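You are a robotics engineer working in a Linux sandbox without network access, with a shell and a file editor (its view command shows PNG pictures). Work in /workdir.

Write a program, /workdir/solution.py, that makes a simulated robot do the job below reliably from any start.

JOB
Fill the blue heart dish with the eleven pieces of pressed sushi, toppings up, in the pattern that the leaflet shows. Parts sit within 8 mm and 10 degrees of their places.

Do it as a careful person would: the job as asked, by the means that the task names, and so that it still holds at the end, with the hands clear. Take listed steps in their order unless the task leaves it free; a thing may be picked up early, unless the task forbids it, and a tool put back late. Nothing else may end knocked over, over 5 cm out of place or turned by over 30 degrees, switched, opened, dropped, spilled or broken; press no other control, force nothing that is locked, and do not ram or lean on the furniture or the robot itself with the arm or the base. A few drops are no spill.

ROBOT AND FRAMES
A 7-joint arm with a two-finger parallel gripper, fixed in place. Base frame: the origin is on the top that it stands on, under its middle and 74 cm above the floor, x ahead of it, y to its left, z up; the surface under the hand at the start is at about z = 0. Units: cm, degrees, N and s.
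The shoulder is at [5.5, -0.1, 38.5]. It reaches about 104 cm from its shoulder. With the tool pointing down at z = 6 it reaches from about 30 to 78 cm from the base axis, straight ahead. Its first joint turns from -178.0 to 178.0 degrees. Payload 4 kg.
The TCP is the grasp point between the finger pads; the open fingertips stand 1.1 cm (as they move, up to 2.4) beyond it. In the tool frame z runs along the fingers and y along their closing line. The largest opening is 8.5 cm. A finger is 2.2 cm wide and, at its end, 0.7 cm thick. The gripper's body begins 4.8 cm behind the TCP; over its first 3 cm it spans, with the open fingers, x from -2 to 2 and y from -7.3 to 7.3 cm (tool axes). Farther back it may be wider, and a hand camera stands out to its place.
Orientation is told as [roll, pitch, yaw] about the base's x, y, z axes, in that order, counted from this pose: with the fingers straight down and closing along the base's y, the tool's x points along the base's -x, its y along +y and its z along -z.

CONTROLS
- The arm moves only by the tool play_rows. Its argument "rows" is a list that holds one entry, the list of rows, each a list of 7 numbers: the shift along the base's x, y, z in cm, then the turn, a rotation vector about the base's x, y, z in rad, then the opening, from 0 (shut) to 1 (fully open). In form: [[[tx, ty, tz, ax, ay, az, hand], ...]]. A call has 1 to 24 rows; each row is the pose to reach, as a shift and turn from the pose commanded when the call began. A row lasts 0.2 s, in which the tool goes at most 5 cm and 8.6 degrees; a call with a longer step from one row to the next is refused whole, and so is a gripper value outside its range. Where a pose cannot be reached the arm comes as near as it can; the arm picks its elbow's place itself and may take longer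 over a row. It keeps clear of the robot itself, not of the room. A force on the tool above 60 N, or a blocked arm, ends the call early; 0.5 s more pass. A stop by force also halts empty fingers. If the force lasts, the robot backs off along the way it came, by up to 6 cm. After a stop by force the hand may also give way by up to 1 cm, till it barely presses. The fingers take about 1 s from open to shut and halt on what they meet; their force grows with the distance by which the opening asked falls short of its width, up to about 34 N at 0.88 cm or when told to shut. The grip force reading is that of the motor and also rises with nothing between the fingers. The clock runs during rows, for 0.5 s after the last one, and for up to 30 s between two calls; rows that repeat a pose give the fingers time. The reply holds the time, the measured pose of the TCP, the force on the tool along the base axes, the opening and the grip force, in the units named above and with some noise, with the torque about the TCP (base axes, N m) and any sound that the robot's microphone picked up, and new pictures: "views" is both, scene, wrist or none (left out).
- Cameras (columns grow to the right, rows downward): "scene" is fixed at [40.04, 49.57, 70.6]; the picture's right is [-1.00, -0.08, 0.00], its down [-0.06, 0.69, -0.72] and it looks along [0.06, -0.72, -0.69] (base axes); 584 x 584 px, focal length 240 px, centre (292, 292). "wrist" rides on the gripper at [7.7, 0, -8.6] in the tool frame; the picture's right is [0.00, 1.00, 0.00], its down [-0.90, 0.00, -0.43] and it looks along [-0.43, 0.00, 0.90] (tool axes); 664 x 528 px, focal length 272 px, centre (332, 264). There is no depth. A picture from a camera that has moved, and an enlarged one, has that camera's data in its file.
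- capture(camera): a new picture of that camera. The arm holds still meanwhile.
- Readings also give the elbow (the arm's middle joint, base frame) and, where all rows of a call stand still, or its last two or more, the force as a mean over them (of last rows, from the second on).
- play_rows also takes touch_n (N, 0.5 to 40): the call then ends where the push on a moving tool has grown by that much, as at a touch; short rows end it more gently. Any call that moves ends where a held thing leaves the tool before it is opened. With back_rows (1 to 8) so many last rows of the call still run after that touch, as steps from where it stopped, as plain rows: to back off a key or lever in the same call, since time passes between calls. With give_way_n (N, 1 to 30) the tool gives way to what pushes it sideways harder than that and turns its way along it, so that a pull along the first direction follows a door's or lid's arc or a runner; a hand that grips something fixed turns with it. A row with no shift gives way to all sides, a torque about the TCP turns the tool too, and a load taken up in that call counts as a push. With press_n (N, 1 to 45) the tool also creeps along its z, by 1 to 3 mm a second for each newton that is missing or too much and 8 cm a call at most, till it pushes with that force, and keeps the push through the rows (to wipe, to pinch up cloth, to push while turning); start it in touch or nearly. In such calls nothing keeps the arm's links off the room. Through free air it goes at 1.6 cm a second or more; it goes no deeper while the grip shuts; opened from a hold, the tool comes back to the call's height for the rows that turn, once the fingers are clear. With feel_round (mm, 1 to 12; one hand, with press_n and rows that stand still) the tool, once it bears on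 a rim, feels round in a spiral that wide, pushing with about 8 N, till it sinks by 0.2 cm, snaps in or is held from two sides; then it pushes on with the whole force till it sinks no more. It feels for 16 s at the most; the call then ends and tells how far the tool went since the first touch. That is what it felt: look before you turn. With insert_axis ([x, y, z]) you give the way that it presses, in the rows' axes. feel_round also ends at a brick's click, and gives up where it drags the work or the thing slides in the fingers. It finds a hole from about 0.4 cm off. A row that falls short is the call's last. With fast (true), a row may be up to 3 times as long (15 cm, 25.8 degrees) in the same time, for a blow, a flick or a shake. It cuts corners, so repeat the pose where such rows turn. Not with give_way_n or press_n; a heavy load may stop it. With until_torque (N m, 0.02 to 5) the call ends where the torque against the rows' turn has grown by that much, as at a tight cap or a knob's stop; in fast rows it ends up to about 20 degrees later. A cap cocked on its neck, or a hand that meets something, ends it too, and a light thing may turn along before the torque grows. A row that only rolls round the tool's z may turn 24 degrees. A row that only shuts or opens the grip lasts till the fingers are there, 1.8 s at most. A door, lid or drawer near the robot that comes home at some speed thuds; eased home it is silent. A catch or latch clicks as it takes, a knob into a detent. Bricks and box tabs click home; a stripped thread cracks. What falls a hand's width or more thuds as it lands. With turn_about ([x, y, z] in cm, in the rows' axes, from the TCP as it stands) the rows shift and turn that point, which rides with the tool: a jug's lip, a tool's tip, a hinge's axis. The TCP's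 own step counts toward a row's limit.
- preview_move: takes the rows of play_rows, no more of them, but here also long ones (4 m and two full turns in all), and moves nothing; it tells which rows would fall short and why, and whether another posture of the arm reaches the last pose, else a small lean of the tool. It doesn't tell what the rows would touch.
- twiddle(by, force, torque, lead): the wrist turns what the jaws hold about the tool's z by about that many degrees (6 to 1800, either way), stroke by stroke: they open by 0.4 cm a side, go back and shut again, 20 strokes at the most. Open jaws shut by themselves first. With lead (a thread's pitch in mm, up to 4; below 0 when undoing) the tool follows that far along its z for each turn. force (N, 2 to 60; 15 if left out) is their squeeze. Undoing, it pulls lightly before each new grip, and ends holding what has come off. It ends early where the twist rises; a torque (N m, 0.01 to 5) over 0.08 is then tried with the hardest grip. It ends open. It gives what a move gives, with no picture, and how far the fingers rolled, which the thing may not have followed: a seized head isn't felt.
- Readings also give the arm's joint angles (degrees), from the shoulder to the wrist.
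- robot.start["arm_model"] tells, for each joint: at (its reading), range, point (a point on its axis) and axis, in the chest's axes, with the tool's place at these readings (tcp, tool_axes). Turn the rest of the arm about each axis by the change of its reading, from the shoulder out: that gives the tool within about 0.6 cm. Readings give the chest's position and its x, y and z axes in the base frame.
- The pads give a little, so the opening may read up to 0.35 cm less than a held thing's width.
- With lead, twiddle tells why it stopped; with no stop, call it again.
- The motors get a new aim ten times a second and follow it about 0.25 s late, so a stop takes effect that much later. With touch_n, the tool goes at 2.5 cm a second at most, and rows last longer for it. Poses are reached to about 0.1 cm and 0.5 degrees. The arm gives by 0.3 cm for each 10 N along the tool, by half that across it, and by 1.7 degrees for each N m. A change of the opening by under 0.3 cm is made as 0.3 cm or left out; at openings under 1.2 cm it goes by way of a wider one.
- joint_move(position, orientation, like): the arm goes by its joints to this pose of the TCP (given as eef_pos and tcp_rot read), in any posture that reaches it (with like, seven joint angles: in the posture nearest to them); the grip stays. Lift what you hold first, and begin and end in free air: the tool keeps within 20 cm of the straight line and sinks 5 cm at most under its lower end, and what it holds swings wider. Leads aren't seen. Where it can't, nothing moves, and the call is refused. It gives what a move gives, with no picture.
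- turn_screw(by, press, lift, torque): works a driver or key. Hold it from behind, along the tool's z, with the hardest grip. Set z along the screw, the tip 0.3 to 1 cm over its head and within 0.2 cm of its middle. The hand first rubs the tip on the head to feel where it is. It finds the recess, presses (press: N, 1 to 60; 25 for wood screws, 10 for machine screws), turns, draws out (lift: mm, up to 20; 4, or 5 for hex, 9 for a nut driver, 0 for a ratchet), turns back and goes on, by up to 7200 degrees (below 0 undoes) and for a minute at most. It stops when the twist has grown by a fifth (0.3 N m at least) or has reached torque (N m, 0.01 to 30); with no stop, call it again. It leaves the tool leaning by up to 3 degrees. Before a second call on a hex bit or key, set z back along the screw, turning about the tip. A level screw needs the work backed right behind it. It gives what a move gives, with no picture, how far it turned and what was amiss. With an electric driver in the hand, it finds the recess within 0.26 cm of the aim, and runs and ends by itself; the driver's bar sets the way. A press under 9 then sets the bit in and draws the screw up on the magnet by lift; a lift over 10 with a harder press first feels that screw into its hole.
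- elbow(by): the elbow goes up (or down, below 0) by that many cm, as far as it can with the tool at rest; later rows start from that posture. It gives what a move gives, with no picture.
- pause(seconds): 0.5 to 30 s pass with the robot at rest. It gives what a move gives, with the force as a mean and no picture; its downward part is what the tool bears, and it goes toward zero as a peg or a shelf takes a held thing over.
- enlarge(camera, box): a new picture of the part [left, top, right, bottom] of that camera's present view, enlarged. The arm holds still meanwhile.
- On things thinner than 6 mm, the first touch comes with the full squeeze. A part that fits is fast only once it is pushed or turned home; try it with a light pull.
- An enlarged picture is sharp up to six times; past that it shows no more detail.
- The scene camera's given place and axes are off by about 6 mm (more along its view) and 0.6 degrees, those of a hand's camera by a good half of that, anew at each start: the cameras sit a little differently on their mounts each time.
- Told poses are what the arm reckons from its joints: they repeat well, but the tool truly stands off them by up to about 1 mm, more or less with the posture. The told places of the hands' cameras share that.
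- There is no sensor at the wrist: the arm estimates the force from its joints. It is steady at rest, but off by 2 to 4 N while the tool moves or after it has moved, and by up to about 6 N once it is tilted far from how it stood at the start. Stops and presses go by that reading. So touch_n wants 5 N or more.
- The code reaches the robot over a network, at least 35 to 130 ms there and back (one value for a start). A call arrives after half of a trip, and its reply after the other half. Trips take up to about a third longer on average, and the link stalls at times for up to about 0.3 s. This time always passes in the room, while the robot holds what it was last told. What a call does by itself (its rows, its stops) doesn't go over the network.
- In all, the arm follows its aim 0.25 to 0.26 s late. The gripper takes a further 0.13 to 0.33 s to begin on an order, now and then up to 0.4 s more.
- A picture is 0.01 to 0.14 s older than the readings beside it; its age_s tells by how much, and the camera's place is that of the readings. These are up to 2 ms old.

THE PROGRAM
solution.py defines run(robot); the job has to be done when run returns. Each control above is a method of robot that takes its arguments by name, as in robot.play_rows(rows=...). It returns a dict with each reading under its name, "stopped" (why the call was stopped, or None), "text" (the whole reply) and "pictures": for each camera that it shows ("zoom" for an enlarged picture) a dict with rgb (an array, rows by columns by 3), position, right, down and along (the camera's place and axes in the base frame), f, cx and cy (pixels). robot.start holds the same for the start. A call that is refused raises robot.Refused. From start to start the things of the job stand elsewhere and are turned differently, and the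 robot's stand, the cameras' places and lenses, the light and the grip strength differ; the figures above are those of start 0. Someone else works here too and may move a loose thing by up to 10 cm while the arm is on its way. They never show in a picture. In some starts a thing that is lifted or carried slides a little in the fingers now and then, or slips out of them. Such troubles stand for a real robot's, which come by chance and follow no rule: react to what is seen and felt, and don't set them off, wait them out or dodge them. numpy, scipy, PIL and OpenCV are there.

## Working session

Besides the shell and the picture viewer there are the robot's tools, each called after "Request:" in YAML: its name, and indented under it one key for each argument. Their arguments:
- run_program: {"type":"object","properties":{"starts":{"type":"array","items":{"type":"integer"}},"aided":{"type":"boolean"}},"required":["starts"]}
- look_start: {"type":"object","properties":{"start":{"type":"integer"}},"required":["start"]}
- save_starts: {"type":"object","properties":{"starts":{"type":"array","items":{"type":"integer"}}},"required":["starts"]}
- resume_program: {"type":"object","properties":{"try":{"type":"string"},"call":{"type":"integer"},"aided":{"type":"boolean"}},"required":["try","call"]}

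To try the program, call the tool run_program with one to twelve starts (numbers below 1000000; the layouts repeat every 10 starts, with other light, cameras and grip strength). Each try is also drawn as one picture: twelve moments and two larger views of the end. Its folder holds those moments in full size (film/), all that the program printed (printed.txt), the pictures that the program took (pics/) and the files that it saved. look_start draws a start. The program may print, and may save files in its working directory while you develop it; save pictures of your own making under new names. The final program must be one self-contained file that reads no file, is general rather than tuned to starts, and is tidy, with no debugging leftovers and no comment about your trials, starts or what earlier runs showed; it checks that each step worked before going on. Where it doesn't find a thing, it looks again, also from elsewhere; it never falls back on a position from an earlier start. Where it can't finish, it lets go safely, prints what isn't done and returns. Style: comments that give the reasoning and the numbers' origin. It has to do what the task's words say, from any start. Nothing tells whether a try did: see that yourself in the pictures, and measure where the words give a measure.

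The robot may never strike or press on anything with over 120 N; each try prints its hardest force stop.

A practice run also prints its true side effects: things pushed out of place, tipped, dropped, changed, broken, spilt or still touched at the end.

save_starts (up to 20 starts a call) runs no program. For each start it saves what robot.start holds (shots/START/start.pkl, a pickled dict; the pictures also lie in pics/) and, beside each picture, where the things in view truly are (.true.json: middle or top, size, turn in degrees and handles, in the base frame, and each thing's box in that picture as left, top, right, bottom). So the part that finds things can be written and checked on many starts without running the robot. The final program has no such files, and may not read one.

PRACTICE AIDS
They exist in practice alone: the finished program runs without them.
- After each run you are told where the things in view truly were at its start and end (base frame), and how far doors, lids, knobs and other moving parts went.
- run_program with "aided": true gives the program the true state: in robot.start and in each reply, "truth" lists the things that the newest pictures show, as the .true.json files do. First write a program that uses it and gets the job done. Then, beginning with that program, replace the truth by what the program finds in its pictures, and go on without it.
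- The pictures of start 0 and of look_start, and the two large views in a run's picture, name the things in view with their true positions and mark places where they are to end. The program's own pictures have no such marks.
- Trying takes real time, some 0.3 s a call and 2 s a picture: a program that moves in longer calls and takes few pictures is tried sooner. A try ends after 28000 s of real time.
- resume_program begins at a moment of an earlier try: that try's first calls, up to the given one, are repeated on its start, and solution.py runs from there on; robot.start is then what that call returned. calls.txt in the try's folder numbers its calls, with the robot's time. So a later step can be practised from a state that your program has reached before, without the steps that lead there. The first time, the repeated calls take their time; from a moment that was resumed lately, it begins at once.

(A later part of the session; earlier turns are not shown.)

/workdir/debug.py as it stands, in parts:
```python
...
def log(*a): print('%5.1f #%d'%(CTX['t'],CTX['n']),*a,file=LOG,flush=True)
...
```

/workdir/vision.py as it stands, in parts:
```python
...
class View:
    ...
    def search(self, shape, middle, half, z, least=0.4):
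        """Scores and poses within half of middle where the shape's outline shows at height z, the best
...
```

```bash
cd /workdir; grep -vE "dish_under_hand  |elbow" runs/056_start200/log.txt | tail -42 | cut -c1-230
```

```text
260.2 #157 is_down  q0.90 rice 0.05 weak [0.42 0.65 0.72]
260.2 #157 fill  last q0.90
266.5 #162 spot cucumber d [ 0.01  0.04 -0.06] q0.90 err [-0.05  0.11  0.04  0.24] tilt 0
266.5 #162 close_in 4 [  1.05 -31.49   2.74 128.24] [  1.13 180.     2.     1.6  180.  ]
272.7 #167 pick True [  1.08 -31.54   3.5  -51.76   2.     0.  ] gap 3.00 -> 3.08 0.8 N
277.8 #170 in_hand  [ 0.05 -0.02  0.16 -0.4   0.13] q [0.9  0.79 0.71] err [-0.03  0.1   0.05 -0.5 ] tilt 1
281.2 #174 in_hand  [-0.   -0.03 -0.05 -0.26  0.02] q [0.84 0.8  0.7 ] err [ 0.01  0.08  0.02 -0.23] tilt 1
291.3 #182 inspect q 93 92 71 93 91 87 87 82 NEW 4 [-0.05  0.06  0.33] err [-0.09  0.11 -0.    0.25] tilt 0
291.3 #182 is_down  q0.82 rice 0.00 weak [0.37 0.48 0.79]
291.3 #182 fill  last q0.82
295.9 #187 spot cucumber d [-0.05 -0.06  0.03] q0.92 err [-0.11  0.01 -0.06 -0.21] tilt 0
295.9 #187 close_in 5 [45.89  3.51  2.64 48.79] [0.06 0.   0.   1.6  0.  ]
302.4 #192 pick True [45.89  3.51  3.4  48.79  0.    0.  ] gap 3.00 -> 3.00 1.4 N
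305.5 #195 in_hand  [-0.06  0.15  0.06  0.54 -0.62] q [0.87 0.86 0.84] err [-0.16  0.07 -0.19  0.47] tilt 1
308.9 #199 in_hand  [-0.01  0.03  0.03 -0.58 -0.04] q [0.91 0.84 0.83] err [-0.12  0.14 -0.03  0.36] tilt 0
317.5 #207 inspect q 78 84 85 93 90 57 78 93 83 NEW 5 [-0.07 -0.01 -0.71] err [-0.05  0.09 -0.    0.18] tilt 0
317.5 #207 is_down  q0.78 rice 0.02 weak [0.65 0.66 0.67]
317.5 #207 fill  last q0.78
326.0 #212 spot radish d [ 0.08 -0.05  0.08] q0.91 err [-0.01  0.01  0.18  0.26] tilt 0
326.0 #212 close_in 6 [ 18.19 -35.19   2.88  36.26] [  4.03 270.     8.     1.15 180.  ]
332.0 #217 pick True [ 18.33 -35.39   4.06 -53.74   8.     0.  ] gap 3.00 -> 3.04 1.0 N
336.2 #220 in_hand  [ 0.02  0.12  0.21 -0.32  0.01] q [0.67 0.78 0.8 ] err [ 0.07  0.04  0.16 -0.42] tilt 0
339.2 #224 in_hand  [ 0.05  0.02 -0.06 -0.28  0.17] q [0.73 0.76 0.79] err [-0.01  0.1   0.14 -0.37] tilt 0
353.6 #236 inspect q 82 87 87 93 91 62 84 68 93 86 80 70 61 86 71 GONE 6
353.6 #236 fill NOTE failure 1 last q0.71
371.4 #248 NOTE locate [27.06 -7.17  2.7 ] merit 0.20 tilt 10 radish [26.4, -7.2, 2.0] err [-0.21  0.07  0.23] tilt 0
392.4 #258 NOTE locate [ 20.8  -12.99   2.7 ] merit -0.47 tilt 54 cucumb [27.7, -12.1, 2.0] err [-4.48 -2.36  3.5 ] tilt 0
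415.1 #270 NOTE locate [ 13.62 -23.84   2.7 ] merit -0.54 tilt 57 egg su [12.5, -29.7, 1.6] err [-1.33  7.76  4.27] tilt 0
437.0 #280 NOTE locate [ 31.17 -35.01   2.7 ] merit -0.40 tilt 75 salmon [30.1, -17.5, 2.0] err [  2.43 -18.47   0.42] tilt 0
463.2 #294 NOTE locate [ 11.08 -18.45   2.7 ] merit -0.32 tilt 29 egg su [12.5, -29.7, 1.6] err [-4.07 11.6   0.19] tilt 0
490.8 #307 NOTE locate [ 52.68 -17.17   2.7 ] merit -0.11 tilt 90 tuna s [38.3, -10.0, 2.0] err [14.23 -7.4   3.32] tilt 0
515.3 #321 NOTE locate [ 18.79 -28.55   2.7 ] merit -0.66 tilt 90 egg su [12.5, -29.7, 1.6] err [4.22 3.46 3.13] tilt 0
535.9 #331 NOTE locate [ 42.3  -25.44   2.7 ] merit -0.24 tilt 89 tuna s [35.0, -16.0, 2.0] err [  7.11 -10.61   1.17] tilt 0
562.3 #345 NOTE locate [ 12.75 -25.58   2.7 ] merit -0.69 tilt 79 egg su [12.5, -29.7, 1.6] err [3.97 3.78 1.87] tilt 0
581.5 #355 NOTE locate [  8.88 -26.51   2.7 ] merit -0.80 tilt 53 egg su [12.5, -29.7, 1.6] err [-0.22 -0.    1.24] tilt 0
611.3 #371 NOTE locate [ 22.67 -30.82   2.7 ] merit -0.59 tilt 90 egg su [12.5, -29.7, 1.6] err [ 7.87 -0.19  2.6 ] tilt 0
637.6 #384 NOTE locate [57.75 24.33  2.7 ] merit -0.07 tilt 17 nori s [53.5, 10.2, 1.6] err [ 5.31 11.77  2.99] tilt 0
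656.1 #394 NOTE locate [61.77 23.96  2.7 ] merit 0.17 tilt 6 nori s [53.5, 10.2, 1.6] err [ 7.07  9.74 -0.15] tilt 0
691.7 #410 NOTE locate [ 28.42 -39.3    2.7 ] merit -0.18 tilt 61 salmon [30.1, -17.5, 2.0] err [  3.55 -24.07   5.63] tilt 0
711.7 #420 NOTE locate [ 33.42 -64.73   2.7 ] merit -0.44 tilt 23 egg su [12.5, -29.7, 1.6] err [ 19.57 -36.97   0.83] tilt 0
720.9 #421 VERDICT FAIL 2.1/0 1.1/1 3.2/4 1.1/1 1.0/0 1.5/-1 0.4/1 BAD7(tilt0 z2.7) 303.9/33 BAD8(tilt0 z2.7) 229.2/20 BAD9(tilt0 z2.7) 183.0/20 BAD10(tilt0 z3.1) 93.2/1
720.9 #421 real 1051 s [ 95.  54.  74. 144.  65.  75. 110.]
```

```bash
cd /workdir && grep -vE "dish_under_hand  |elbow" runs/056_start409/log.txt | cut -c1-200; grep -h is_down runs/056_start337/log.txt runs/056_start345/log.txt | cut -c1-100
```

```text
 11.1 #8 find_dish [ 36.72  -4.32   2.1  276.  ] 4 [0.66 0.89 0.98]
 30.3 #20 mount [-0.09  0.04 -0.54 -0.15 -0.1  -0.28] [ 36.63  -4.66   2.1  275.15   0.     0.  ] 0.015 [0.89 0.97 0.93 0.96 0.96]
 70.9 #32 survey {'salmon': [[14.8, -15.5, 2.7], [56.1, 4.3, 2.7]], 'tuna': [[17.8, -34.1, 2.7], [54.0, 23.1, 2.7]], 'cucumber': [[8.2, -23.9, 2.7], [51.3, 11.3, 2.7]], 'radish': [[25.4, -27.1, 2.7], 
 80.7 #37 spot salmon d [-0.06  0.   -0.05] q0.92 err [-0.16  0.02 -0.04 -0.02] tilt 0
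 80.7 #37 close_in 0 [ 56.14   4.32   2.66 229.98] [  0.  135.    0.    1.6   0. ]
 87.4 #42 pick True [56.06  5.18  3.25  4.98  0.    0.  ] gap 4.40 -> 4.45 0.6 N
 91.3 #45 in_hand  [ 0.02 -0.15 -0.04  0.56 -0.79] q [0.84 0.86 0.83] err [-0.1  -0.    0.11 -0.29] tilt 1
 94.3 #49 in_hand  [ 0.07  0.06 -0.02  0.04 -0.17] q [0.87 0.88 0.82] err [-0.19  0.03  0.02 -0.71] tilt 1
 99.0 #55 inspect q 94 86 NEW 0 [-0.    0.15  0.33] err [-0.16  0.05 -0.   -0.52] tilt 0
 99.0 #55 is_down  q0.92 rice 0.00 weak [0.71]
 99.0 #55 fill  last q0.92
104.1 #60 spot salmon d [-0.01 -0.09  0.09] q0.70 err [-0.15 -0.12  0.22 -1.89] tilt 0
104.1 #60 close_in 1 [ 14.65 -15.62   2.92 302.11] [  9.69 -45.    16.     1.47   0.  ]
114.9 #69 pick True [  13.72  -15.81    3.56 -102.89   16.      0.  ] gap 4.35 -> 4.41 1.3 N
119.4 #72 in_hand  [-0.07  0.01  0.19  1.68 -1.41] q [0.64 0.76 0.83] err [ 0.06 -0.18  0.31 -1.16] tilt 1
122.6 #76 in_hand  [-0.02 -0.05 -0.04  0.17 -0.96] q [0.73 0.81 0.84] err [ 0.01 -0.14  0.2  -0.74] tilt 1
127.2 #82 inspect q 92 85 87 NEW 1 [-0.1  -0.24  1.23] err [-0.17  0.01 -0.    0.38] tilt 0
127.2 #82 is_down  q0.90 rice 0.00 weak [0.69 0.8 ]
127.2 #82 fill  last q0.90
132.5 #87 spot tuna d [ 0.03 -0.01  0.01] q0.95 err [-0.1  -0.04  0.08 -0.47] tilt 0
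132.5 #87 close_in 2 [ 17.9  -34.24   2.78 223.53] [  0.66 135.     0.     1.35   0.  ]
138.7 #92 pick True [ 17.93 -33.38   3.62  -1.47   0.     0.  ] gap 4.40 -> 4.41 0.9 N
143.1 #95 in_hand  [0.09 0.08 0.05 0.27 0.46] q [0.93 0.93 0.87] err [-0.15  0.   -0.05 -0.58] tilt 1
145.8 #99 in_hand  [-0.01 -0.01  0.09  0.32 -0.1 ] q [0.91 0.94 0.91] err [-0.09 -0.03 -0.03 -0.54] tilt 1
150.3 #105 inspect q 94 89 93 94 NEW 2 [-0.04  0.03  0.76] err [-0.08  0.03 -0.   -0.09] tilt 0
150.3 #105 is_down  q0.93 rice 0.00 weak [0.73 0.88 0.91]
150.3 #105 fill  last q0.93
156.8 #110 spot tuna d [0.02 0.01 0.04] q0.95 err [-0.07 -0.05 -0.01  0.32] tilt 0
156.8 #110 close_in 3 [ 54.13  23.05   2.69 315.32] [  0.39 135.     0.     1.35   0.  ]
162.9 #115 pick True [53.27 23.05  3.53 90.32  0.    0.  ] gap 4.40 -> 4.41 1.0 N
167.0 #118 in_hand  [-0.02  0.04  0.21 -0.48 -0.31] q [0.9  0.92 0.88] err [-0.09 -0.05  0.01 -0.33] tilt 1
169.8 #122 in_hand  [ 0.02 -0.02  0.02 -0.12 -0.2 ] q [0.92 0.94 0.9 ] err [-0.05  0.02  0.05  0.06] tilt 1
174.4 #128 inspect q 94 89 95 95 91 NEW 3 [-0.05 -0.04 -0.25] err [-0.09 -0.02 -0.   -0.08] tilt 0
174.4 #128 is_down  q0.94 rice 0.00 weak [0.75 0.82 0.89]
174.4 #128 fill  last q0.94
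180.8 #133 spot cucumber d [ 0.03 -0.05  0.02] q0.93 err [-0.08  0.01  0.1  -0.19] tilt 0
180.8 #133 close_in 4 [  8.22 -23.89   2.8  129.81] [  1.42 180.     2.     1.6  180.  ]
186.7 #138 pick True [  8.25 -23.93   3.56 -50.19   2.     0.  ] gap 3.00 -> 3.04 0.9 N
193.5 #143 in_hand LOST [-0.01  0.04 -0.05 -0.24  0.03] q [0.39 0.45 0.41] 
194.8 #145 fill NOTE failure 1 last q0.93
214.4 #158 NOTE locate [ 26.04 -10.87   2.7 ] merit 0.85 tilt 2 cucumb [26.2, -13.1, 1.2] err [-0.12  0.03  0.07] tilt 0
214.4 #158 hunt NOTE cucumber [ 26.11 -13.07   2.43 107.04   0.     0.  ] tilt 0 ['0.82']
236.2 #162   joint_move [137. -31. 153. 127.  30.  28.  76.] -> [-20.  29.  -2. 126.   3.  25.  99.]
243.9 #168 spot cucumber d [ 0.03 -0.05  0.04] q0.90 err [-0.09  0.04  0.03  0.27] tilt 0
243.9 #168 close_in 4 [ 26.11 -13.06   2.33 107.27] [  2.82 180.     2.     1.46 180.  ]
250.0 #173 pick True [ 26.13 -13.11   3.23 -72.73   2.     0.  ] gap 3.00 -> 3.08 0.9 N
255.5 #178 in_hand LOST [ 0.    0.   -0.01 -0.41  0.17] q [0.46 0.45 0.49] 
268.0 #181   joint_move [ -18.   29.  -21.  129. -155.  -25.   75.] -> [ -1.  27.   2. 130.  -2.  23. -77.]
268.0 #182 fill NOTE failure 2 last q0.93
284.1 #194 NOTE locate [ 26.21 -10.92   2.7 ] merit 0.85 tilt 3 cucumb [26.3, -13.2, 1.2] err [-0.17  0.02  0.05] tilt 0
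284.1 #194 hunt NOTE cucumber [ 26.18 -13.17   2.39 102.17   0.     0.  ] tilt 0 ['0.82']
308.3 #203 spot cucumber d [-0.   -0.03  0.05] q0.91 err [-0.15  0.03  0.07  0.28] tilt 0
308.3 #203 close_in 4 [ 26.15 -13.17   2.37 102.28] [  3.27 180.     2.     1.42 180.  ]
314.4 #208 pick True [ 26.16 -13.23   3.31 -77.72   2.     0.  ] gap 3.00 -> 3.08 0.6 N
319.9 #213 in_hand LOST [-0.    0.03 -0.01 -0.26  0.1 ] q [0.42 0.47 0.42] 
332.8 #216   joint_move [ -21.   30.  -23.  129. -154.  -25.   75.] -> [ -2.  27.   2. 130.  -2.  24. -76.]
332.8 #217 fill NOTE failure 3 last q0.93
349.5 #229 NOTE locate [ 30.38 -10.8    2.7 ] merit 0.62 tilt 90 cucumb [29.8, -9.1, 1.5] err [-0.04  0.04  0.08] tilt 90
349.5 #229 hunt NOTE cucumber [ 28.63  -9.22   1.58 -80.98  13.02 -89.05] tilt 90 ['0.26']
387.2 #237 NOTE relay pick True [  29.76   -9.04    2.57 -171.68    0.      0.7 ] gap 6.30 -> 6.37 0.2 N
393.7 #239 NOTE set_down [59.94  7.82  3.46  8.26  0.    0.7 ]
404.8 #245 relay NOTE done cucumber True
422.9 #259 NOTE locate [51.82  2.53  2.7 ] merit 0.56 tilt 90 cucumb [52.7, 3.4, 2.4] err [-0.21  0.08  0.2 ] tilt 93
422.9 #259 hunt NOTE cucumber [  53.46    2.86    2.6  -132.26   48.07   76.09] tilt 90 ['0.30']
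449.1 #266 nudge NOTE cucumber True [array([55.13,  4.95])] [50.45  2.25 12.   30.    0.    0.  ]
469.9 #280 NOTE locate [54.87  5.89  2.7 ] merit 0.57 tilt 89 cucumb [54.4, 4.7, 1.9] err [-0.22 -0.02  0.28] tilt 90
469.9 #280 hunt NOTE cucumber [55.22  4.18  2.18 66.   39.01 81.11] tilt 89 ['0.22']
512.2 #295 NOTE relay pick True [ 54.33   4.58   3.16 -25.68  10.     1.68] gap 6.20 -> 6.12 1.4 N
513.0 #296   STOP stopped in row 2: the held thing left the tool; the commanded pose is  [54.35, 4.49, 4.59] 6.12 0.7
515.9 #298 NOTE set_down [60.11  7.83  3.49  8.26 10.    1.68]
527.2 #304 relay NOTE done cucumber True
545.7 #318 NOTE locate [61.74  9.12  2.7 ] merit 0.88 tilt 36 cucumb [60.9, 8.0, 2.1] err [-0.09 -0.04  0.12] tilt 34
545.7 #318 hunt NOTE cucumber [ 60.14   7.87   3.15 -82.5    4.61 -35.9 ] tilt 36 ['0.64']
545.7 #318 measure_neighbours NOTE ['err [-0.12  0.06  0.05  0.09] tilt 0'] ['0.85']
580.3 #325 NOTE relay pick True [ 60.56   7.93   3.18   7.47 -15.    -0.11] gap 6.30 -> 6.37 0.1 N
583.5 #327 NOTE set_down [ 55.85   4.32   3.57   4.95 -15.    -0.11]
587.1 #329   STOP stopped in row 4: the force on the tool changed by as much as was aske [55.64, 4.34, 4.82] 6.33 0.4
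590.9 #332 relay NOTE done cucumber True
611.3 #346 NOTE locate [57.33  9.02  2.7 ] merit 0.56 tilt 90 cucumb [57.7, 7.7, 1.9] err [-0.03  0.03  0.09] tilt 90
611.3 #346 hunt NOTE cucumber [ 56.54   7.56   1.99  99.    13.84 -88.93] tilt 90 ['0.22']
611.3 #346 measure_neighbours NOTE ['err [-0.1   0.09  0.07  0.26] tilt 0'] ['0.80']
649.0 #353 NOTE relay pick True [ 57.26   7.67   2.89   8.85 -25.    -0.16] gap 6.30 -> 6.37 0.6 N
651.4 #355 NOTE set_down [ 55.71   4.31   3.35   4.95 -25.    -0.16]
654.1 #357   STOP stopped in row 3: the force on the tool changed by as much as was aske [55.23, 4.44, 5.07] 6.37 0.4
658.7 #360 relay NOTE done cucumber True
681.4 #375 NOTE locate [54.29  3.35  2.7 ] merit 0.68 tilt 90 cucumb [54.1, 4.8, 1.9] err [ 0.01 -0.05  0.06] tilt 90
681.4 #375 hunt NOTE cucumber [ 52.96   4.65   1.96 -83.86   8.03 -89.64] tilt 90 ['0.24']
681.4 #375 measure_neighbours NOTE ['err [-0.1   0.07  0.04  0.41] tilt 0'] ['0.86']
706.0 #382 nudge NOTE cucumber True [array([53.29,  1.85])] [54.62  6.83 12.   75.    0.    0.  ]
724.0 #396 NOTE locate [54.04  1.63  2.7 ] merit 0.67 tilt 90 cucumb [54.0, 2.4, 1.9] err [-0.08  0.02  0.12] tilt 90
724.0 #396 hunt NOTE cucumber [ 52.78   2.29   2.02  98.22  10.91 -89.34] tilt 90 ['0.31']
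758.2 #403 NOTE relay pick True [ 53.5    2.39   2.92   6.96 -25.    -1.26] gap 6.30 -> 6.37 0.3 N
760.6 #405 NOTE set_down [ 55.71   4.33   3.4    4.95 -25.    -1.26]
763.6 #407   STOP stopped in row 4: the force on the tool changed by as much as was aske [55.21, 4.29, 4.58] 6.37 0.6
767.7 #410 relay NOTE done cucumber True
788.4 #424 NOTE locate [54.77  5.29  2.7 ] merit 0.83 tilt 5 cucumb [55.0, 3.4, 1.6] err [-0.16  0.    0.07] tilt 0
788.4 #424 hunt NOTE cucumber [ 54.92   3.43   2.75 105.98   0.     0.  ] tilt 0 ['0.78']
808.3 #433 spot cucumber d [-0.03  0.02  0.02] q0.95 err [-0.11 -0.05  0.    0.13] tilt 0
808.3 #433 close_in 4 [51.29 11.35  2.7  44.13] [0.41 0.   0.   1.6  0.  ]
814.4 #438 pick True [51.29 11.35  3.46 44.13  0.    0.  ] gap 3.00 -> 3.04 1.3 N
821.9 #443 in_hand LOST [-0.01 -0.   -0.1  -0.13  0.03] q [0.51 0.51 0.5 ] 
823.2 #445 fill NOTE failure 4 last q0.93
824.3 #446 VERDICT FAIL 2.6/1 1.8/1 2.5/1 1.5/0 BAD4(tilt90 z3.9) 54.2/46 BAD5(tilt90 z3.9) 16.9/-44 BAD6(tilt0 z2.7) 265.5/33 BAD7(tilt0 z2.7) 316.7/38 BAD8(tilt0 z2.7) 220.7/-39 BAD9(tilt0 z2.7) 219
824.3 #446 real 1131 s [143.  70. 169. 144. 155.  80. 118.]
162.7 #104 is_down  q0.88 rice 0.00 weak [0.63]
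191.0 #130 is_down  q0.81 rice 0.00 weak [0.38 0.53 0.86]
215.2 #153 is_down  q0.88 rice 0.02 weak [0.53 0.82 0.9 ]
238.2 #177 is_down  q0.91 rice 0.00 weak [0.57 0.83 0.84]
263.4 #200 is_down  q0.82 rice 0.00 weak [0.72 0.79 0.8 ]
287.8 #223 is_down  q0.86 rice 0.00 weak [0.71 0.82 0.84]
315.7 #246 is_down  q0.87 rice 0.00 weak [0.72 0.77 0.81]
341.2 #269 is_down  q0.89 rice 0.00 weak [0.61 0.65 0.68]
366.3 #292 is_down  q0.93 rice 0.00 weak [0.61 0.65 0.7 ]
389.2 #315 is_down  q0.91 rice 0.00 weak [0.68 0.7  0.71]
412.4 #338 is_down  q0.93 rice 0.00 weak [0.75 0.79 0.79]
 83.7 #50 is_down  q0.90 rice 0.02 weak [0.83]
109.3 #75 is_down  q0.86 rice 0.00 weak [0.2  0.46 0.78]
142.7 #104 is_down  q0.94 rice 0.02 weak [0.19 0.32 0.38]
217.0 #152 is_down  q0.92 rice 0.02 weak [0.51 0.75 0.84]
244.6 #177 is_down  q0.85 rice 0.00 weak [0.34 0.56 0.81]
266.6 #200 is_down  q0.87 rice 0.00 weak [0.68 0.7  0.82]
292.5 #223 is_down  q0.91 rice 0.00 weak [0.7  0.74 0.78]
315.9 #246 is_down  q0.83 rice 0.08 weak [0.75 0.77 0.77]
341.0 #269 is_down  q0.93 rice 0.00 weak [0.76 0.76 0.81]
364.4 #292 is_down  q0.91 rice 0.00 weak [0.74 0.82 0.84]
388.5 #315 is_down  q0.96 rice 0.00 weak [0.76 0.8  0.82]
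```

```bash
cd /workdir && cat > ev8.py <<'EOF'
import glob,re,numpy as np
for f in sorted(glob.glob('runs/0[3-5]*/log.txt'),key=lambda f:(int(f.split('start')[1].split('/')[0]),f)):
    L=open(f).read().split('\n')
    if any('HOOK' in l or 'EMUL' in l or 'slip' in l.lower() or 'tumble' in l.lower() for l in L): tag='*'
    else: tag=' '
    out=[];kind=None;wait=False
    for l in L:
        m=re.search(r' close_in (\d+) \[',l)
        if m: kind='ffffbbsssss'[int(m.group(1))]
        m=re.search(r'#\d+ pick True.*gap (\S+) -> (\S+) (\S+) N',l)
        if m: wait=True; F=m.group(3)
        if wait and ' in_hand ' in l:
            wait=False
            dz=float(re.search(r'\[(.*?)\]',l).group(1).split()[2])
            out.append(kind+('X' if 'LOST' in l else '%d'%round(10*(.25-dz))))
    if len(out)>3: print(f[5:-8].replace('_start',' '),tag,' '.join(out))
EOF
python3 ev8.py; cat slips.py | head -30
```

```text
033 3 * f1 f-1 f1 f1 f1 f1 b2 bX b0 s1 s0 s1 s1 s2
034 3   f0 f2 f1 f1 b2 bX b5 s3 s1 s2 s2 s2
033 10 * f-2 f-2 f-1 f-1 f0 f1 f2 f-2 b2 b3 s2 s-2 s1 s1 s2
034 10   f-2 f-1 f2 f-1 b2 b-3 s2 s1 s1 s-2 s1
034 122   f1 f1 f-1 f1 b3 b2 s0 s0 s0 s1 s1
034 125   f1 f1 f0 f0 b2 b3 s-1 s0 s1 s0 s0
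036 130   f-1 f-1 f2 f0 b2 b0 s1 s0 s3 s-1 s4
036 131   f0 f2 f0 f1 b2 b1 s2 s1 s1 s-1 s-1
040 131 * f-1 f1 f2 f1
036 132   f0 f0 f1 f0 b4 b-1 s-1 s0 s2 s2 s3
036 133   f0 f1 f0 f0 bX bX b9 b-1 s0 s2 s-1 s1 s2 s4
053 133   f0 f5 f-1 f0 b7 b0 s0 s0 s0 s0 s1
036 134   f-1 f0 f0 f0 b2 b0 s0 s-1 s0 s0 s2
036 135   f-1 f1 f2 f0 b2 b-1 s1 s1 s-1 s3 s2
036 136   f0 f4 f0 f0 fX
040 136 * f1 f0 f2 f0
036 137   f-1 f1 f1 f2 b3 b2 s1 s0 s2 s-2 s0
036 138   f1 f0 f0 f1 b2 b4 s0 s-1 s2 s0 s4
036 139   f0 f0 f0 f0 b3 b-1 s0 s1 s0 s1 s0
036 144   f0 f1 f1 f0 b0 b2 s1 s0 s0 s1 s1
036 147   f0 f-1 f0 f0 b1 b2 s1 s0 s0 s0 s0
046 152 * f-1 f1 f1 f-1 b0 b1 s1
046 155 * f-2 f1 f1 f0 b3 b0 s-1
046 158 * f3 f2 f2 f0 b0 b1 s1
046 159 * f0 f0 f1 f1 b0 b2 s2
051 200   f-2 f0 f0 f2 b-1 b0 s-1 s1 s2 s0 s3
052 200   f-2 f0 f-1 f2 b2 b2 b-2 s0 s0 s1 s2 s0 s-1
053 200   f-2 f0 f0 f2 b0 b2 s1 s-1 s3 s0 s-1
056 200   f0 f1 f0 f1 b1 b2 s0
053 305   f0 f0 f-1 f2 b1 b2 s0 s0 s0 s0 s1
053 308   f1 f6 f3 f1 bX b5 b9 s2 s1 s0 s2 s0
051 310   f0 f0 f-1 f-1 b0 b1 s1 s1 s1 s0 s-1
053 311   f0 f-1 f2 f2 b4 b1 s2 s-1 s0 s-1 s-2
051 314   f0 f0 f0 f0 b2 b0 s1 s0 s2 s0 s0
052 321   f0 fX f2 f1 f2 b2 b0 b2 s1 s2 s0 s1 s0 s1
053 323   f0 f2 f1 f0 b-2 b4 s2 s1 s0 s2 s1
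051 329   f-2 f-1 f-1 f1 b2 b1 s1 s0 s0 s2 s0
053 330   f-1 f2 f2 f2 b3 b1 s1 s2 s2 s0 s3
051 333   f-1 f0 f2 f-2 b0 b2 s0 s1 s0 s1 s1
051 337   f5 f-1 f1 f0 b2 b2 s1 s2 s2 s1 s0
056 337   f-2 f0 f0 f0 f0 b3 b2 s2 s1 s1 s0 s0
051 340   f0 f1 f0 f-1 b-1 b0 s1 s0 s1 s0 s1
052 345   f-2 f2 f0 f-1 b4 b-3 b2 s-1 s0 s1 s0 s-1 s2
056 345   f0 f2 f-1 f1 b0 b1 s2 s-1 s0 s0 s1
051 355   f1 f-1 f2 f1 b2 b0 s-1 s1 s0 s1 s0
055 409   f0 f-1 f3 f5 b0 bX b5 s0 s0 s0 s-1 s1 s0 s-1
056 409   f3 f1 f2 f0 bX bX bX bX

# ---- dev: emulate slips by opening the jaws a little during a carry
RNG=np.random.default_rng(); LEFT=[int(SLIPS)]
def hook(k):
    f=sys._getframe(3); job=CTX['job']; rows=k['rows'][0]
    if f.f_code.co_name!='set_in' or len(rows)<6 or np.linalg.norm(rows[-1][:2])<6 or LEFT[0]<=0 or RNG.random()>PROB: return
    LEFT[0]-=1
    d=np.array([abs(job.dish_room(job.arm.tool[:2]+r[:2])+1) for r in rows]); w=np.where(d<3,5.,1.); i=RNG.choice(len(rows),p=w/w.sum())
    for r in rows[max(0,i-3):]: r[6]+=.047
    log('NOTE EMULATED SLIP',i,len(rows))
CTX['hook']=hook
```

```bash
cd /workdir && ls runs/056_start409 | head; sed -n '322,334p;350,362p' runs/056_start409/calls.txt | cut -c1-260; grep -h -B1 "STOP.*force" runs/0[45]*/log.txt | cut -c1-170 | head -40
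```

```text
calls.txt
film
film.png
log.txt
pics
printed.txt
solution.py
truth.jsonl
322 576.9 s play_rows
323 578.1 s play_rows
324 579.2 s pause
325 580.3 s pause
326 581.3 s play_rows
327 583.5 s play_rows
328 585.7 s play_rows
329 587.1 s play_rows
330 588.5 s play_rows
331 589.7 s play_rows
332 590.9 s play_rows
333 592.7 s play_rows
334 592.8 s enlarge
350 645.5 s play_rows
351 646.8 s play_rows
352 647.9 s pause
353 649.0 s pause
354 650.0 s play_rows
355 651.4 s play_rows
356 652.8 s play_rows
357 654.1 s play_rows
358 655.5 s play_rows
359 656.7 s play_rows
360 658.7 s play_rows
361 660.7 s play_rows
362 660.8 s enlarge
402.2 #244 NOTE set_down [61.94  7.92  3.35  8.06 25.    0.13]
405.3 #246   STOP stopped in row 4: the force on the tool changed by as much as was aske [62.42, 7.97, 4.66] 6.27 0.1
--
583.5 #327 NOTE set_down [ 55.85   4.32   3.57   4.95 -15.    -0.11]
587.1 #329   STOP stopped in row 4: the force on the tool changed by as much as was aske [55.64, 4.34, 4.82] 6.33 0.4
--
651.4 #355 NOTE set_down [ 55.71   4.31   3.35   4.95 -25.    -0.16]
654.1 #357   STOP stopped in row 3: the force on the tool changed by as much as was aske [55.23, 4.44, 5.07] 6.37 0.4
--
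760.6 #405 NOTE set_down [ 55.71   4.33   3.4    4.95 -25.    -1.26]
763.6 #407   STOP stopped in row 4: the force on the tool changed by as much as was aske [55.21, 4.29, 4.58] 6.37 0.6
```

```bash
cd /workdir && cat > ev9.py <<'EOF'
import glob,re,numpy as np
from collections import defaultdict
G=defaultdict(list)
for f in sorted(glob.glob('runs/0[3-5]*/log.txt')):
    for l in open(f):
        m=re.search(r'#\d+ (NOTE relay )?pick True.*gap (\S+) -> (\S+) (\S+) N',l)
        if m: G[m.group(2)].append((float(m.group(3)),float(m.group(4))))
for k in sorted(G):
    a=np.array(G[k]); print(k,len(a),'gap',np.percentile(a[:,0],[0,10,50,90,100]).round(2),'F',np.percentile(a[:,1],[0,10,50,90,100]).round(1))
EOF
python3 ev9.py; ls runs | head -30 | tr '\n' ' '; ls *.py | tr '\n' ' '
```

```text
2.20 10 gap [2.18 2.23 2.26 2.29 2.29] F [0.4 0.7 1.  1.3 1.3]
2.80 4 gap [2.75 2.77 2.82 2.88 2.89] F [1.7 1.7 2.2 2.7 2.8]
2.85 1 gap [2.88 2.88 2.88 2.88 2.88] F [1.3 1.3 1.3 1.3 1.3]
2.95 6 gap [2.79 2.8  3.   3.   3.01] F [0.9 1.  1.2 1.6 1.9]
3.00 331 gap [2.85 3.   3.04 3.08 3.13] F [0.1 0.4 1.  1.4 2.5]
4.10 1 gap [4.12 4.12 4.12 4.12 4.12] F [0.3 0.3 0.3 0.3 0.3]
4.15 3 gap [4.17 4.17 4.17 4.19 4.2 ] F [0.4 0.4 0.6 0.8 0.9]
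4.20 7 gap [4.14 4.14 4.25 4.29 4.29] F [ 0.4  0.5  1.7  7.2 12.8]
4.25 3 gap [4.23 4.23 4.23 4.23 4.23] F [0.  0.1 0.3 0.6 0.7]
4.30 3 gap [4.24 4.26 4.36 4.37 4.37] F [1.3 1.3 1.5 1.6 1.6]
4.35 19 gap [4.31 4.34 4.37 4.41 4.43] F [0.4 0.6 0.8 1.3 5.1]
4.40 236 gap [3.76 4.32 4.44 4.48 4.6 ] F [ 0.   0.3  0.7  1.6 19.3]
4.50 1 gap [3.84 3.84 3.84 3.84 3.84] F [7.3 7.3 7.3 7.3 7.3]
4.55 3 gap [4.56 4.56 4.56 4.56 4.56] F [0.5 0.5 0.7 0.8 0.8]
4.60 27 gap [4.25 4.48 4.65 4.68 4.73] F [ 0.   0.3  1.1  5.5 14.6]
6.15 14 gap [5.57 5.92 6.16 6.16 6.19] F [ 0.3  0.5  0.8 12.4 13.1]
6.20 22 gap [6.12 6.19 6.24 6.24 6.41] F [0.2 0.3 0.7 1.2 5.3]
6.30 9 gap [6.34 6.34 6.37 6.37 6.38] F [0.1 0.1 0.3 0.8 1. ]
002_start0 003_start1 004_start1 005_start1 006_start1 007_start0 007_start2 007_start3 007_start4 007_start5 007_start6 007_start7 007_start8 007_start9 008_start4 009_start4 010_start4 011_start4 012_start0 012_start3 012_start4 012_start7 013_start1 014_start1 015_start1 016_start1 016_start5 017_start1 018_start1 019_start1 aided.py an.py armlib.py base.py bump.py data.py debug.py devlib.py draw.py drops.py ev1.py ev2.py ev3.py ev4.py ev5.py ev7.py ev8.py ev9.py exp.py exp2.py flip.py flip2.py geo1.py job.py job_v1.py job_v2.py job_v3.py job_v4.py job_v5.py job_v6.py job_v7.py job_v8.py job_v9.py meas.py mkcases.py mont.py off.py res136.py slips.py solution.py solution_047.py solution_054.py st.py stray.py t1.py t10.py t11.py t12.py t13.py t14.py t14b.py t15.py t16.py t17.py t18.py t18b.py t19.py t2.py t20.py t21.py t22.py t23.py t24.py t25.py t26.py t27.py t28.py t29.py t3.py t30.py t31.py t32.py t33.py t34.py t35.py t36.py t37.py t38.py t39.py t4.py t40.py t41.py t42.py t43.py t44.py t45.py t46.py t47.py t48.py t49.py t5.py t50.py t51.py t52.py t53.py t54.py t6.py t7.py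 t8.py t9.py tall.py tumble.py vision.py vision_v1.py vision_v3.py vision_v8.py vision_v9.py 
```

```bash
cd /workdir && cat exp2.py | head -70; for r in 013 014 015 016 017 018; do for d in runs/${r}_*; do echo "== $d"; head -24 $d/printed.txt | cut -c1-170; done; done
```

```text
def run(robot):
    np.set_printoptions(precision=0,suppress=True,linewidth=200)
    arm=Arm(robot); F=open('log.txt','w')
    def show(tag):
        r=arm.reply; w=wrist_from_axis(arm.tool); e=np.array(r['elbow']); n=turn(w/np.linalg.norm(w),90)
        print(tag,r['t'],arm.tool,np.array(r['joint angles']),'side %.0f'%((e[:2]-AXIS)@n),'off %.2f'%np.linalg.norm(r['eef_pos']-arm.tool[:3]),r.get('stopped'),file=F,flush=True)
    def T(*a): return np.array(a,float)
    def jm(t):
        try:
            arm.reply=robot.joint_move(position=list(t[:3]),orientation=[0,0,wrap(t[3]+180)],like=[-azimuth(t)*SG,25,0,125,0,30,t[3]-azimuth(t)]); arm.tool=t; show('  jm'); print('    ',arm.reply['tcp_rot'],arm.reply['text'].split('chest axes')[1][60:],file=F)
        except robot.Refused as e: print('refused',e,file=F)
    SG=-1; U=5
    arm.travel(arm.over(np.array([28.,-12]),32,0),32); show('start')
    for rep in range(4):
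        grip,end=T(19.77,-23.12,3.18+U,-87.86,30,0),T(18.69,-23.48,3.34+U,0.4,-45,0)
        if rep==3: end=T(56,5,3.3+U,6,-50,0)
        ways=[drawn_back(grip,9),grip,shifted(grip,0,0,6),in_reach(at_height(grip*[1,1,1,1,0,0],11+U)),in_reach(at_height(end*[1,1,1,1,0,0],11+U)),drawn_back(end,4.5),end]
        arm.travel(ways[0],14+U); show('w0')
        arm.go(*ways[1:],step=3); show('end'); arm.go(drawn_back(end,5)); show('back')
        if rep==0:
            arm.go(at_height(arm.tool,32)); show('rise'); arm.go(arm.over(np.array([28.,-12]),32)); show('high'); jm(arm.tool*1)
        elif rep==1:
            jm(T(*(AXIS+32*unit(azimuth(end))),20,azimuth(end),0,0))
        else:
            arm.go(ways[4]); show('upright'); jm(arm.tool*1)
        arm.travel(arm.over(np.array([28.,-12]),32,0),32); show('high')
== runs/013_start1
== runs/014_start1
== runs/015_start1
== runs/016_start1
== runs/016_start5
== runs/017_start1
Stopped: no salmon piece is to be found
Not in place: salmon, salmon, tuna, tuna, cucumber, cucumber, radish, nori, egg, egg, radish
== runs/018_start1
Stopped: the fingers cannot get at a salmon piece
Not in place: salmon, salmon, tuna, tuna, cucumber, cucumber, radish, nori, egg, egg, radish
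```

```bash
cd /workdir && for d in runs/01[0-6]_*; do echo "== $d: $(ls $d | tr '\n' ' ')"; done; for d in runs/013_start1 runs/014_start1 runs/015_start1 runs/016_start1; do echo == $d; head -40 $d/log.txt | cut -c1-170; done; tail -45 runs/016_start1/solution.py
```

```text
== runs/010_start4: calls.txt film film.png log.txt pics printed.txt solution.py truth.jsonl 
== runs/011_start4: calls.txt film film.png log.txt pics printed.txt solution.py truth.jsonl 
== runs/012_start0: calls.txt film film.png log.txt pics printed.txt solution.py truth.jsonl 
== runs/012_start3: calls.txt film film.png log.txt pics printed.txt solution.py truth.jsonl 
== runs/012_start4: calls.txt film film.png log.txt pics printed.txt solution.py truth.jsonl 
== runs/012_start7: calls.txt film film.png log.txt pics printed.txt solution.py truth.jsonl 
== runs/013_start1: calls.txt film film.png log.txt pics printed.txt solution.py truth.jsonl 
== runs/014_start1: calls.txt film film.png log.txt pics printed.txt solution.py truth.jsonl 
== runs/015_start1: calls.txt film film.png log.txt pics printed.txt solution.py truth.jsonl 
== runs/016_start1: calls.txt film film.png log.txt pics printed.txt solution.py truth.jsonl 
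== runs/016_start5: calls.txt film film.png log.txt pics printed.txt solution.py truth.jsonl 
== runs/013_start1
egg {'by': -6, 'force': 4, 'lead': -0.1} t: 15.9|eef_pos: [45.95, 16.89, 4.07]|tcp_rot: [0.1, 0.0, -140.1]|wrist_force: [-0.5, 0.6, -0.1]|mean force: [-0.66, 0.64, -0.27]
  -> {'name': 'egg sushi square', 'centre': [45.9, 16.9, 1.6], 'size': [3.1, 3.1, 2.3], 'yaw': -140.0, 'tilt': 0, 'foot_top_z': [0.4, 2.7]}
  -> {'name': 'egg sushi square', 'centre': [45.9, 16.9, 1.6], 'size': [3.1, 3.1, 2.3], 'yaw': -140.0, 'tilt': 0, 'foot_top_z': [0.4, 2.7]}
egg {'by': -30, 'force': 3, 'lead': -0.1} t: 26.1|eef_pos: [45.94, 16.9, 3.9]|tcp_rot: [0.2, 0.0, -109.8]|wrist_force: [0.8, 0.1, -1.7]|mean force: [0.75, -0.13, -1.72]|t
  -> {'name': 'egg sushi square', 'centre': [46.0, 16.9, 1.6], 'size': [3.1, 3.1, 2.3], 'yaw': -110.0, 'tilt': 0, 'foot_top_z': [0.4, 2.7]}
  -> {'name': 'egg sushi square', 'centre': [46.0, 16.9, 1.6], 'size': [3.1, 3.1, 2.3], 'yaw': -110.0, 'tilt': 0, 'foot_top_z': [0.4, 2.7]}
egg {'by': 6, 'force': 4} t: 36.4|eef_pos: [45.99, 16.91, 3.98]|tcp_rot: [-0.2, 0.2, -116.3]|wrist_force: [-0.2, -1.1, 0.2]|mean force: [-0.25, -1.09, 0.12]|torque: [0.23
  -> {'name': 'egg sushi square', 'centre': [46.0, 16.9, 1.6], 'size': [3.1, 3.1, 2.3], 'yaw': -116.0, 'tilt': 0, 'foot_top_z': [0.4, 2.7]}
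  -> {'name': 'egg sushi square', 'centre': [46.0, 16.9, 1.6], 'size': [3.1, 3.1, 2.3], 'yaw': -116.0, 'tilt': 0, 'foot_top_z': [0.4, 2.7]}
radish {'by': -6, 'force': 4, 'lead': -0.1} t: 46.8|eef_pos: [64.58, 12.73, 4.05]|tcp_rot: [-0.2, -0.2, -121.9]|wrist_force: [-0.9, -0.5, -1.0]|mean force: [-0.79, -0.42,
  -> {'name': 'radish sushi square', 'centre': [64.6, 12.8, 1.6], 'size': [3.1, 3.1, 2.3], 'yaw': -122.0, 'tilt': 0, 'foot_top_z': [0.4, 2.7]}
  -> {'name': 'radish sushi square', 'centre': [64.6, 12.8, 1.6], 'size': [3.1, 3.1, 2.3], 'yaw': -122.0, 'tilt': 0, 'foot_top_z': [0.4, 2.7]}
radish {'by': -30, 'force': 3, 'lead': -0.1} t: 57.0|eef_pos: [64.58, 12.79, 3.95]|tcp_rot: [0.2, 0.2, -92.0]|wrist_force: [0.6, -2.0, -1.5]|mean force: [0.65, -1.76, -1.
  -> {'name': 'radish sushi square', 'centre': [64.6, 12.9, 1.6], 'size': [3.1, 3.1, 2.3], 'yaw': -92.0, 'tilt': 0, 'foot_top_z': [0.4, 2.7]}
  -> {'name': 'radish sushi square', 'centre': [64.6, 12.9, 1.6], 'size': [3.1, 3.1, 2.3], 'yaw': -92.0, 'tilt': 0, 'foot_top_z': [0.4, 2.7]}
radish {'by': 6, 'force': 4} t: 67.5|eef_pos: [64.54, 12.89, 3.97]|tcp_rot: [-0.3, -0.1, -98.1]|wrist_force: [1.2, -1.1, 0.6]|mean force: [1.34, -1.02, 0.66]|torque: [0.1
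  -> {'name': 'radish sushi square', 'centre': [64.5, 12.9, 1.6], 'size': [3.1, 3.1, 2.3], 'yaw': -98.0, 'tilt': 0, 'foot_top_z': [0.4, 2.7]}
  -> {'name': 'radish sushi square', 'centre': [64.6, 12.9, 1.6], 'size': [3.1, 3.1, 2.3], 'yaw': -96.0, 'tilt': 0, 'foot_top_z': [0.4, 2.7]}
cucumber {'by': -6, 'force': 4, 'lead': -0.1} t: 77.9|eef_pos: [51.89, 11.88, 4.1]|tcp_rot: [0.2, -0.2, -125.8]|wrist_force: [-0.4, -1.8, 0.8]|mean force: [-0.29, -1.71, 
  -> {'name': 'cucumber sushi bar', 'centre': [51.8, 11.8, 1.6], 'size': [6.4, 3.1, 2.3], 'yaw': -126.0, 'tilt': 0, 'foot_top_z': [0.4, 2.7]}
  -> {'name': 'cucumber sushi bar', 'centre': [51.8, 11.8, 1.6], 'size': [6.4, 3.1, 2.3], 'yaw': -126.0, 'tilt': 0, 'foot_top_z': [0.4, 2.7]}
cucumber {'by': -30, 'force': 3, 'lead': -0.1} t: 88.3|eef_pos: [51.82, 11.82, 3.97]|tcp_rot: [0.0, 0.0, -96.2]|wrist_force: [-0.2, -1.4, 0.6]|mean force: [-0.16, -1.56, 
  -> {'name': 'cucumber sushi bar', 'centre': [51.8, 11.9, 1.6], 'size': [6.4, 3.1, 2.3], 'yaw': -97.0, 'tilt': 0, 'foot_top_z': [0.4, 2.7]}
  -> {'name': 'cucumber sushi bar', 'centre': [51.8, 11.9, 1.6], 'size': [6.4, 3.1, 2.3], 'yaw': -97.0, 'tilt': 0, 'foot_top_z': [0.4, 2.7]}
cucumber {'by': 6, 'force': 4} t: 98.6|eef_pos: [51.81, 11.88, 3.98]|tcp_rot: [-0.1, 0.1, -102.6]|wrist_force: [-0.3, 0.7, 1.3]|mean force: [-0.37, 0.65, 1.14]|torque: [-
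  -> {'name': 'cucumber sushi bar', 'centre': [51.8, 11.9, 1.6], 'size': [6.4, 3.1, 2.3], 'yaw': -103.0, 'tilt': 0, 'foot_top_z': [0.4, 2.7]}
  -> {'name': 'cucumber sushi bar', 'centre': [51.8, 11.9, 1.6], 'size': [6.4, 3.1, 2.3], 'yaw': -103.0, 'tilt': 0, 'foot_top_z': [0.4, 2.7]}
== runs/014_start1
3.02 1.1 3 1.1 ([-0.07, -0.07], np.float64(-0.0), 0, 0, 0.8) ([-0.07, -0.07], np.float64(-0.0), 0, 0, 1.4) ([-8.2, 0.29], np.float64(-3.5), 44, 20, 0.1)
  -> [46.2, 6.0, 2.1] -88.0 20
== runs/015_start1
  -> [29.9, 28.0, 1.2] -132.0 0
3.02 1.1 1.5 0 0.5 0.5 0.8 0.2 ([0.08, 0.07], np.float64(-0.0), 0, 0, 0.9)
3.02 1.1 3 0 0.1 0.0 0.1 0.0 ([-0.07, 0.08], np.float64(-2.0), 0, 0, 0.1)
3.02 1.1 3 40 0.1 0.1 0.0 0.0 ([-0.07, 0.08], np.float64(-2.0), -1, 0, 0.0)
3.02 1.1 4.8 40 0.6 0.1 0.1 0.1 ([-0.13, 0.15], np.float64(-2.0), -1, 0, 0.1)
3.0 1.1 1.5 0 0.5 0.9 0.0 0.2 ([-0.13, -1.69], np.float64(-2.0), -1, 0, 0.1)
3.0 1.1 3 0 0.4 0.6 0.4 0.4 ([0.07, -0.08], np.float64(-0.7), 0, 0, 1.3)
3.0 1.1 3 40 0.4 0.1 0.0 0.0 ([-0.52, -7.69], np.float64(-2.0), -15, 0, 0.1)
3.0 1.1 4.8 40 0.9 0.6 0.9 0.0 ([0.57, 6.55], np.float64(-2.0), 14, 0, 0.1)
3.0 1.9 1.5 0 0.9 1.1 0.1 0.4 ([0.07, -0.08], np.float64(-1.3), 0, 1, 1.2)
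3.0 1.9 3 0 0.9 0.6 0.9 1.4 ([-0.07, 0.08], np.float64(-0.8), 0, 1, 0.2)
3.0 1.9 3 40 0.6 0.7 0.2 0.5 ([0.07, -0.08], np.float64(-0.0), 0, 0, 0.8)
3.0 1.9 4.8 40 0.7 0.6 1.3 0.8 ([-0.07, 0.08], np.float64(-0.7), 0, 1, 1.1)
3.04 1.9 1.5 0 0.4 0.0 0.0 0.0 ([0.0, 0.0], np.float64(-2.0), 0, 0, 0.1)
3.04 1.9 3 0 0.3 0.0 0.0 0.1 ([0.0, 0.0], np.float64(-2.0), 0, 0, 0.1)
3.04 1.9 3 40 0.0 0.0 0.0 0.0 ([0.0, 0.0], np.float64(-2.0), 0, 0, 0.0)
3.04 1.9 4.8 40 0.1 0.0 0.0 0.0 ([-0.07, 0.08], np.float64(-2.0), 0, 0, 0.1)
2.98 1.1 1.5 0 0.9 0.9 0.8 0.1 ([0.36, 6.5], np.float64(-2.0), -1, 0, 0.0)
2.98 1.1 3 0 1.5 0.4 0.4 0.0 ([0.07, -0.08], np.float64(-2.0), 0, 0, 0.1)
2.98 1.1 3 40 1.2 1.1 0.0 0.1 ([-0.23, -3.88], np.float64(-2.0), -8, 0, 0.0)
2.98 1.1 4.8 40 0.6 1.1 0.6 0.2 ([0.85, 8.23], np.float64(-2.0), 15, 0, 0.0)
== runs/016_start1
  -> [29.9, 27.9, 1.2] -132.0 0
3.0 2.0 1.5 0 (3.02, 0.9) -0.3 -0.4 -0.7 ([0.0, 0.0], np.float64(-0.7), 0, 0, 1.2)
3.0 2.0 3 0 (3.02, 1.0) -0.3 -0.7 -0.9 ([0.08, 0.07], np.float64(-1.0), 0, 1, 0.6)
3.0 2.0 3 40 (3.1, 0.7) -0.1 -0.3 -0.4 ([0.0, 0.0], np.float64(-0.4), 0, 1, 0.6)
3.0 2.0 4.8 40 (3.02, 1.0) -0.3 -0.3 -0.5 ([0.01, 0.14], np.float64(-0.6), 0, 1, 0.6)
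3.0 2.0 3 0 (3.02, 1.4) -0.3 -0.3 -0.7 ([-0.07, 0.08], np.float64(-0.7), 0, 1, 0.4)
2.95 2.0 1.5 0 (2.95, 1.5) -0.0 -0.1 -0.0 ([0.0, 0.0], np.float64(-0.0), 0, 0, 1.0)
2.95 2.0 3 0 (2.99, 0.9) -0.1 -0.3 -0.3 ([0.01, 0.14], np.float64(-0.3), 0, 0, 0.5)
   STOP 214.1 stopped in row 1: the held thing left the tool; the commanded pose is now the measured one 2.95 1.4
2.95 2.0 3 40 (2.95, 0.5) -0.0 -0.0 -0.1 ([-0.14, 0.01], np.float64(-0.0), 0, 0, 0.8)
2.95 2.0 4.8 40 (2.99, 1.1) -0.0 -0.0 -0.1 ([0.0, 0.0], np.float64(-0.0), 0, 0, 0.9)
2.95 2.0 3 0 (2.99, 0.7) -2.0 -2.0 -2.0 ([0.05, 0.71], np.float64(-2.0), 0, 0, 0.0)
   STOP 290.1 stopped in row 1: the held thing left the tool; the commanded pose is now the measured one 2.95 1.2
2.9 2.0 1.5 0 (3.1, 0.1) -0.9 -1.2 -1.2 ([0.0, 0.0], np.float64(-1.2), 0, 0, 0.9)
2.9 2.0 3 0 (2.92, 1.2) -0.0 -0.1 -0.1 ([-0.08, -0.07], np.float64(-0.0), 0, 0, 1.3)
2.9 2.0 3 40 (2.95, 0.8) -0.0 -0.0 -0.0 ([0.01, 0.14], np.float64(-0.0), 0, 0, 1.0)
   STOP 369.5 stopped in row 1: the held thing left the tool; the commanded pose is now the measured one 2.92 1.8
2.9 2.0 4.8 40 (2.92, 1.3) -0.0 -0.0 -0.0 ([-0.07, 0.08], np.float64(-0.0), 0, 0, 1.0)
2.9 2.0 3 0 (2.95, 0.7) -0.0 -0.0 -0.0 ([-0.08, -0.07], np.float64(-0.0), 0, 0, 0.7)
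   STOP 420.1 stopped in row 1: the held thing left the tool; the commanded pose is now the measured one 2.81 0.0
2.8 2.0 1.5 0 (2.38, 0.1) -0.8 -0.9 -1.0 ([0.0, 0.0], np.float64(-1.1), 0, 0, 0.5)
2.8 2.0 3 0 (2.88, 0.6) -2.0 -2.0 -2.0 ([0.04, 0.56], np.float64(-2.0), 1, 0, 0.0)
2.8 2.0 3 40 (2.84, 0.2) -2.0 -2.0 -2.0 ([-0.02, -0.28], np.float64(-2.0), 2, 0, 0.0)
2.8 2.0 4.8 40 (2.84, 0.1) -2.0 -2.0 -2.0 ([0.04, -1.28], np.float64(-2.0), 9, 0, 0.1)
2.8 2.0 3 0 (2.84, 0.1) -2.0 -2.0 -2.0 ([0.16, -0.65], np.float64(-2.0), 6, 0, 0.1)
                s.q=c[-1]; s.p=s.q[:3]; s.R=axes(*s.q[3:])
            else: break
        e=np.array(s.r['eef_pos'])-qs[-1][:3]
        if np.linalg.norm(e)>.2: log('   off',e.round(2),s.r['text'][:200].replace('\n','|'))
        if views!='none': s.note(s.r,'full')
        return s.r
    def note(s,r,tag):
        s.truth=r['truth']; p=list(r['pictures'].values())[0]
        print(json.dumps(dict(tag=tag,t=s.r['t'],pos=list(map(float,p['position'])),f=p['f'],eef=s.r['eef_pos'],rot=s.r['tcp_rot'],gap=s.r['finger_gap'],truth=r['truth'])),file=TR,flush=True)
    def zoom(s,P,half,tag):
        C=s.p+s.R@[7.7,0,-8.6];q=s.R.T@(np.array(P)-C)
        z=q@[-.43,0,.903];u=332+272.4*q[1]/z;v=264+272.4*(q@[-.903,0,-.43])/z;h=272.4*half/z
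        r=s.robot.enlarge(camera='wrist',box=[int(max(0,u-h*1.257)),int(max(0,v-h)),int(min(664,u+h*1.257)),int(min(528,v+h))])
        s.note(r,tag)
def pose0(t,h,dd=1.1,w=3.1):
    c=np.array(t['centre'][:2]); a=az(c); h=a+wrap(t['yaw']+h-a,180)
    return np.array([*c,t['foot_top_z'][1]-dd+tip(w),h,0])
def find(a,t,wide=False):
    if wide: a.go(a.q,views='wrist')
    else: a.zoom(a.p+a.R@[0,0,2.5],2,'x')
    c=[u for u in a.truth if u['name']==t['name']]
    return min(c,key=lambda u:np.linalg.norm(np.subtract(u['centre'],a.p))) if c else None
def rel(a,u,p):
    if u is None: return None
    return (np.round(turn(np.array(u['centre'][:2])-a.p[:2],-a.q[3]),2).tolist(), round(u['foot_top_z'][0]-(.4+a.p[2]-p[2]),2), round(wrap(u['yaw']-a.q[3],90)),u['tilt'],a.r['grasp_force'])
def run(robot):
    a=Arm(robot)
    a.go([*a.q[:2],max(32,a.q[2]),a.q[3],0])
    a.go([45,8,30,10,0],views='wrist')
    t=max([t for t in robot.start['truth']+a.truth if 'cucumber' in t['name']],key=lambda t:t['centre'][0])
    p=pose0(t,0,1.5)
    a.go([*a.q[:2],8,*a.q[3:]],p+[0,0,4,0,0],g=5.5); a.go(p,v=2); a.go(p,g=3.0)
    a.go(p+[0,0,4,0,0],v=1); a.go([30,28,8,p[3],0],v=1.2); a.go([30,28,p[2]-.3,p[3],0],v=1); a.go(a.q,g=5.5); a.go(a.q+[0,0,12,0,0]); t=find(a,t,True); log('  ->',t['centre'],t['yaw'],t['tilt'])
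    for g,dd,v,dh in [(g,dd,v,dh) for g,dd in ((3.0,2.0),(2.95,2.0),(2.9,2.0),(2.8,2.0)) for v,dh in((1.5,0),(3,0),(3,40),(4.8,40),(3,0))]:
        p=pose0(t,0,dd); z0=t['foot_top_z'][0]
        a.go([*a.q[:2],8,*a.q[3:]],p+[0,0,4,0,0],g=5.5); a.go(p,v=2); a.go(p,g=g); f=(a.r['finger_gap'],a.r['grasp_force'])
        up=np.array([30,28,p[2]+2,az([30,28]),0]); a.go(p+[0,0,2,0,0],v=v); out=[]
        for k in range(3): 
            a.go(up+[-7,7,0,dh/2,0],v=v); a.go(up+[7,-7,0,-dh/2,0],v=v); u=find(a,t); out.append(u and rel(a,u,p+[0,0,.4-z0,0,0])[1])
        a.go(up,v=v)
        u=find(a,t); out.append(rel(a,u,p+[0,0,.4-z0,0,0]))
        log(g,dd,v,dh,f,*out)
        if u and u['foot_top_z'][0]>.5: a.go(up+[0,0,-u['foot_top_z'][0]+.1,0,0],v=1)
        a.go(a.q,g=5.5); a.go(a.q+[0,0,17,0,0]); t=find(a,t,True)
        if t['tilt']>5: break
```

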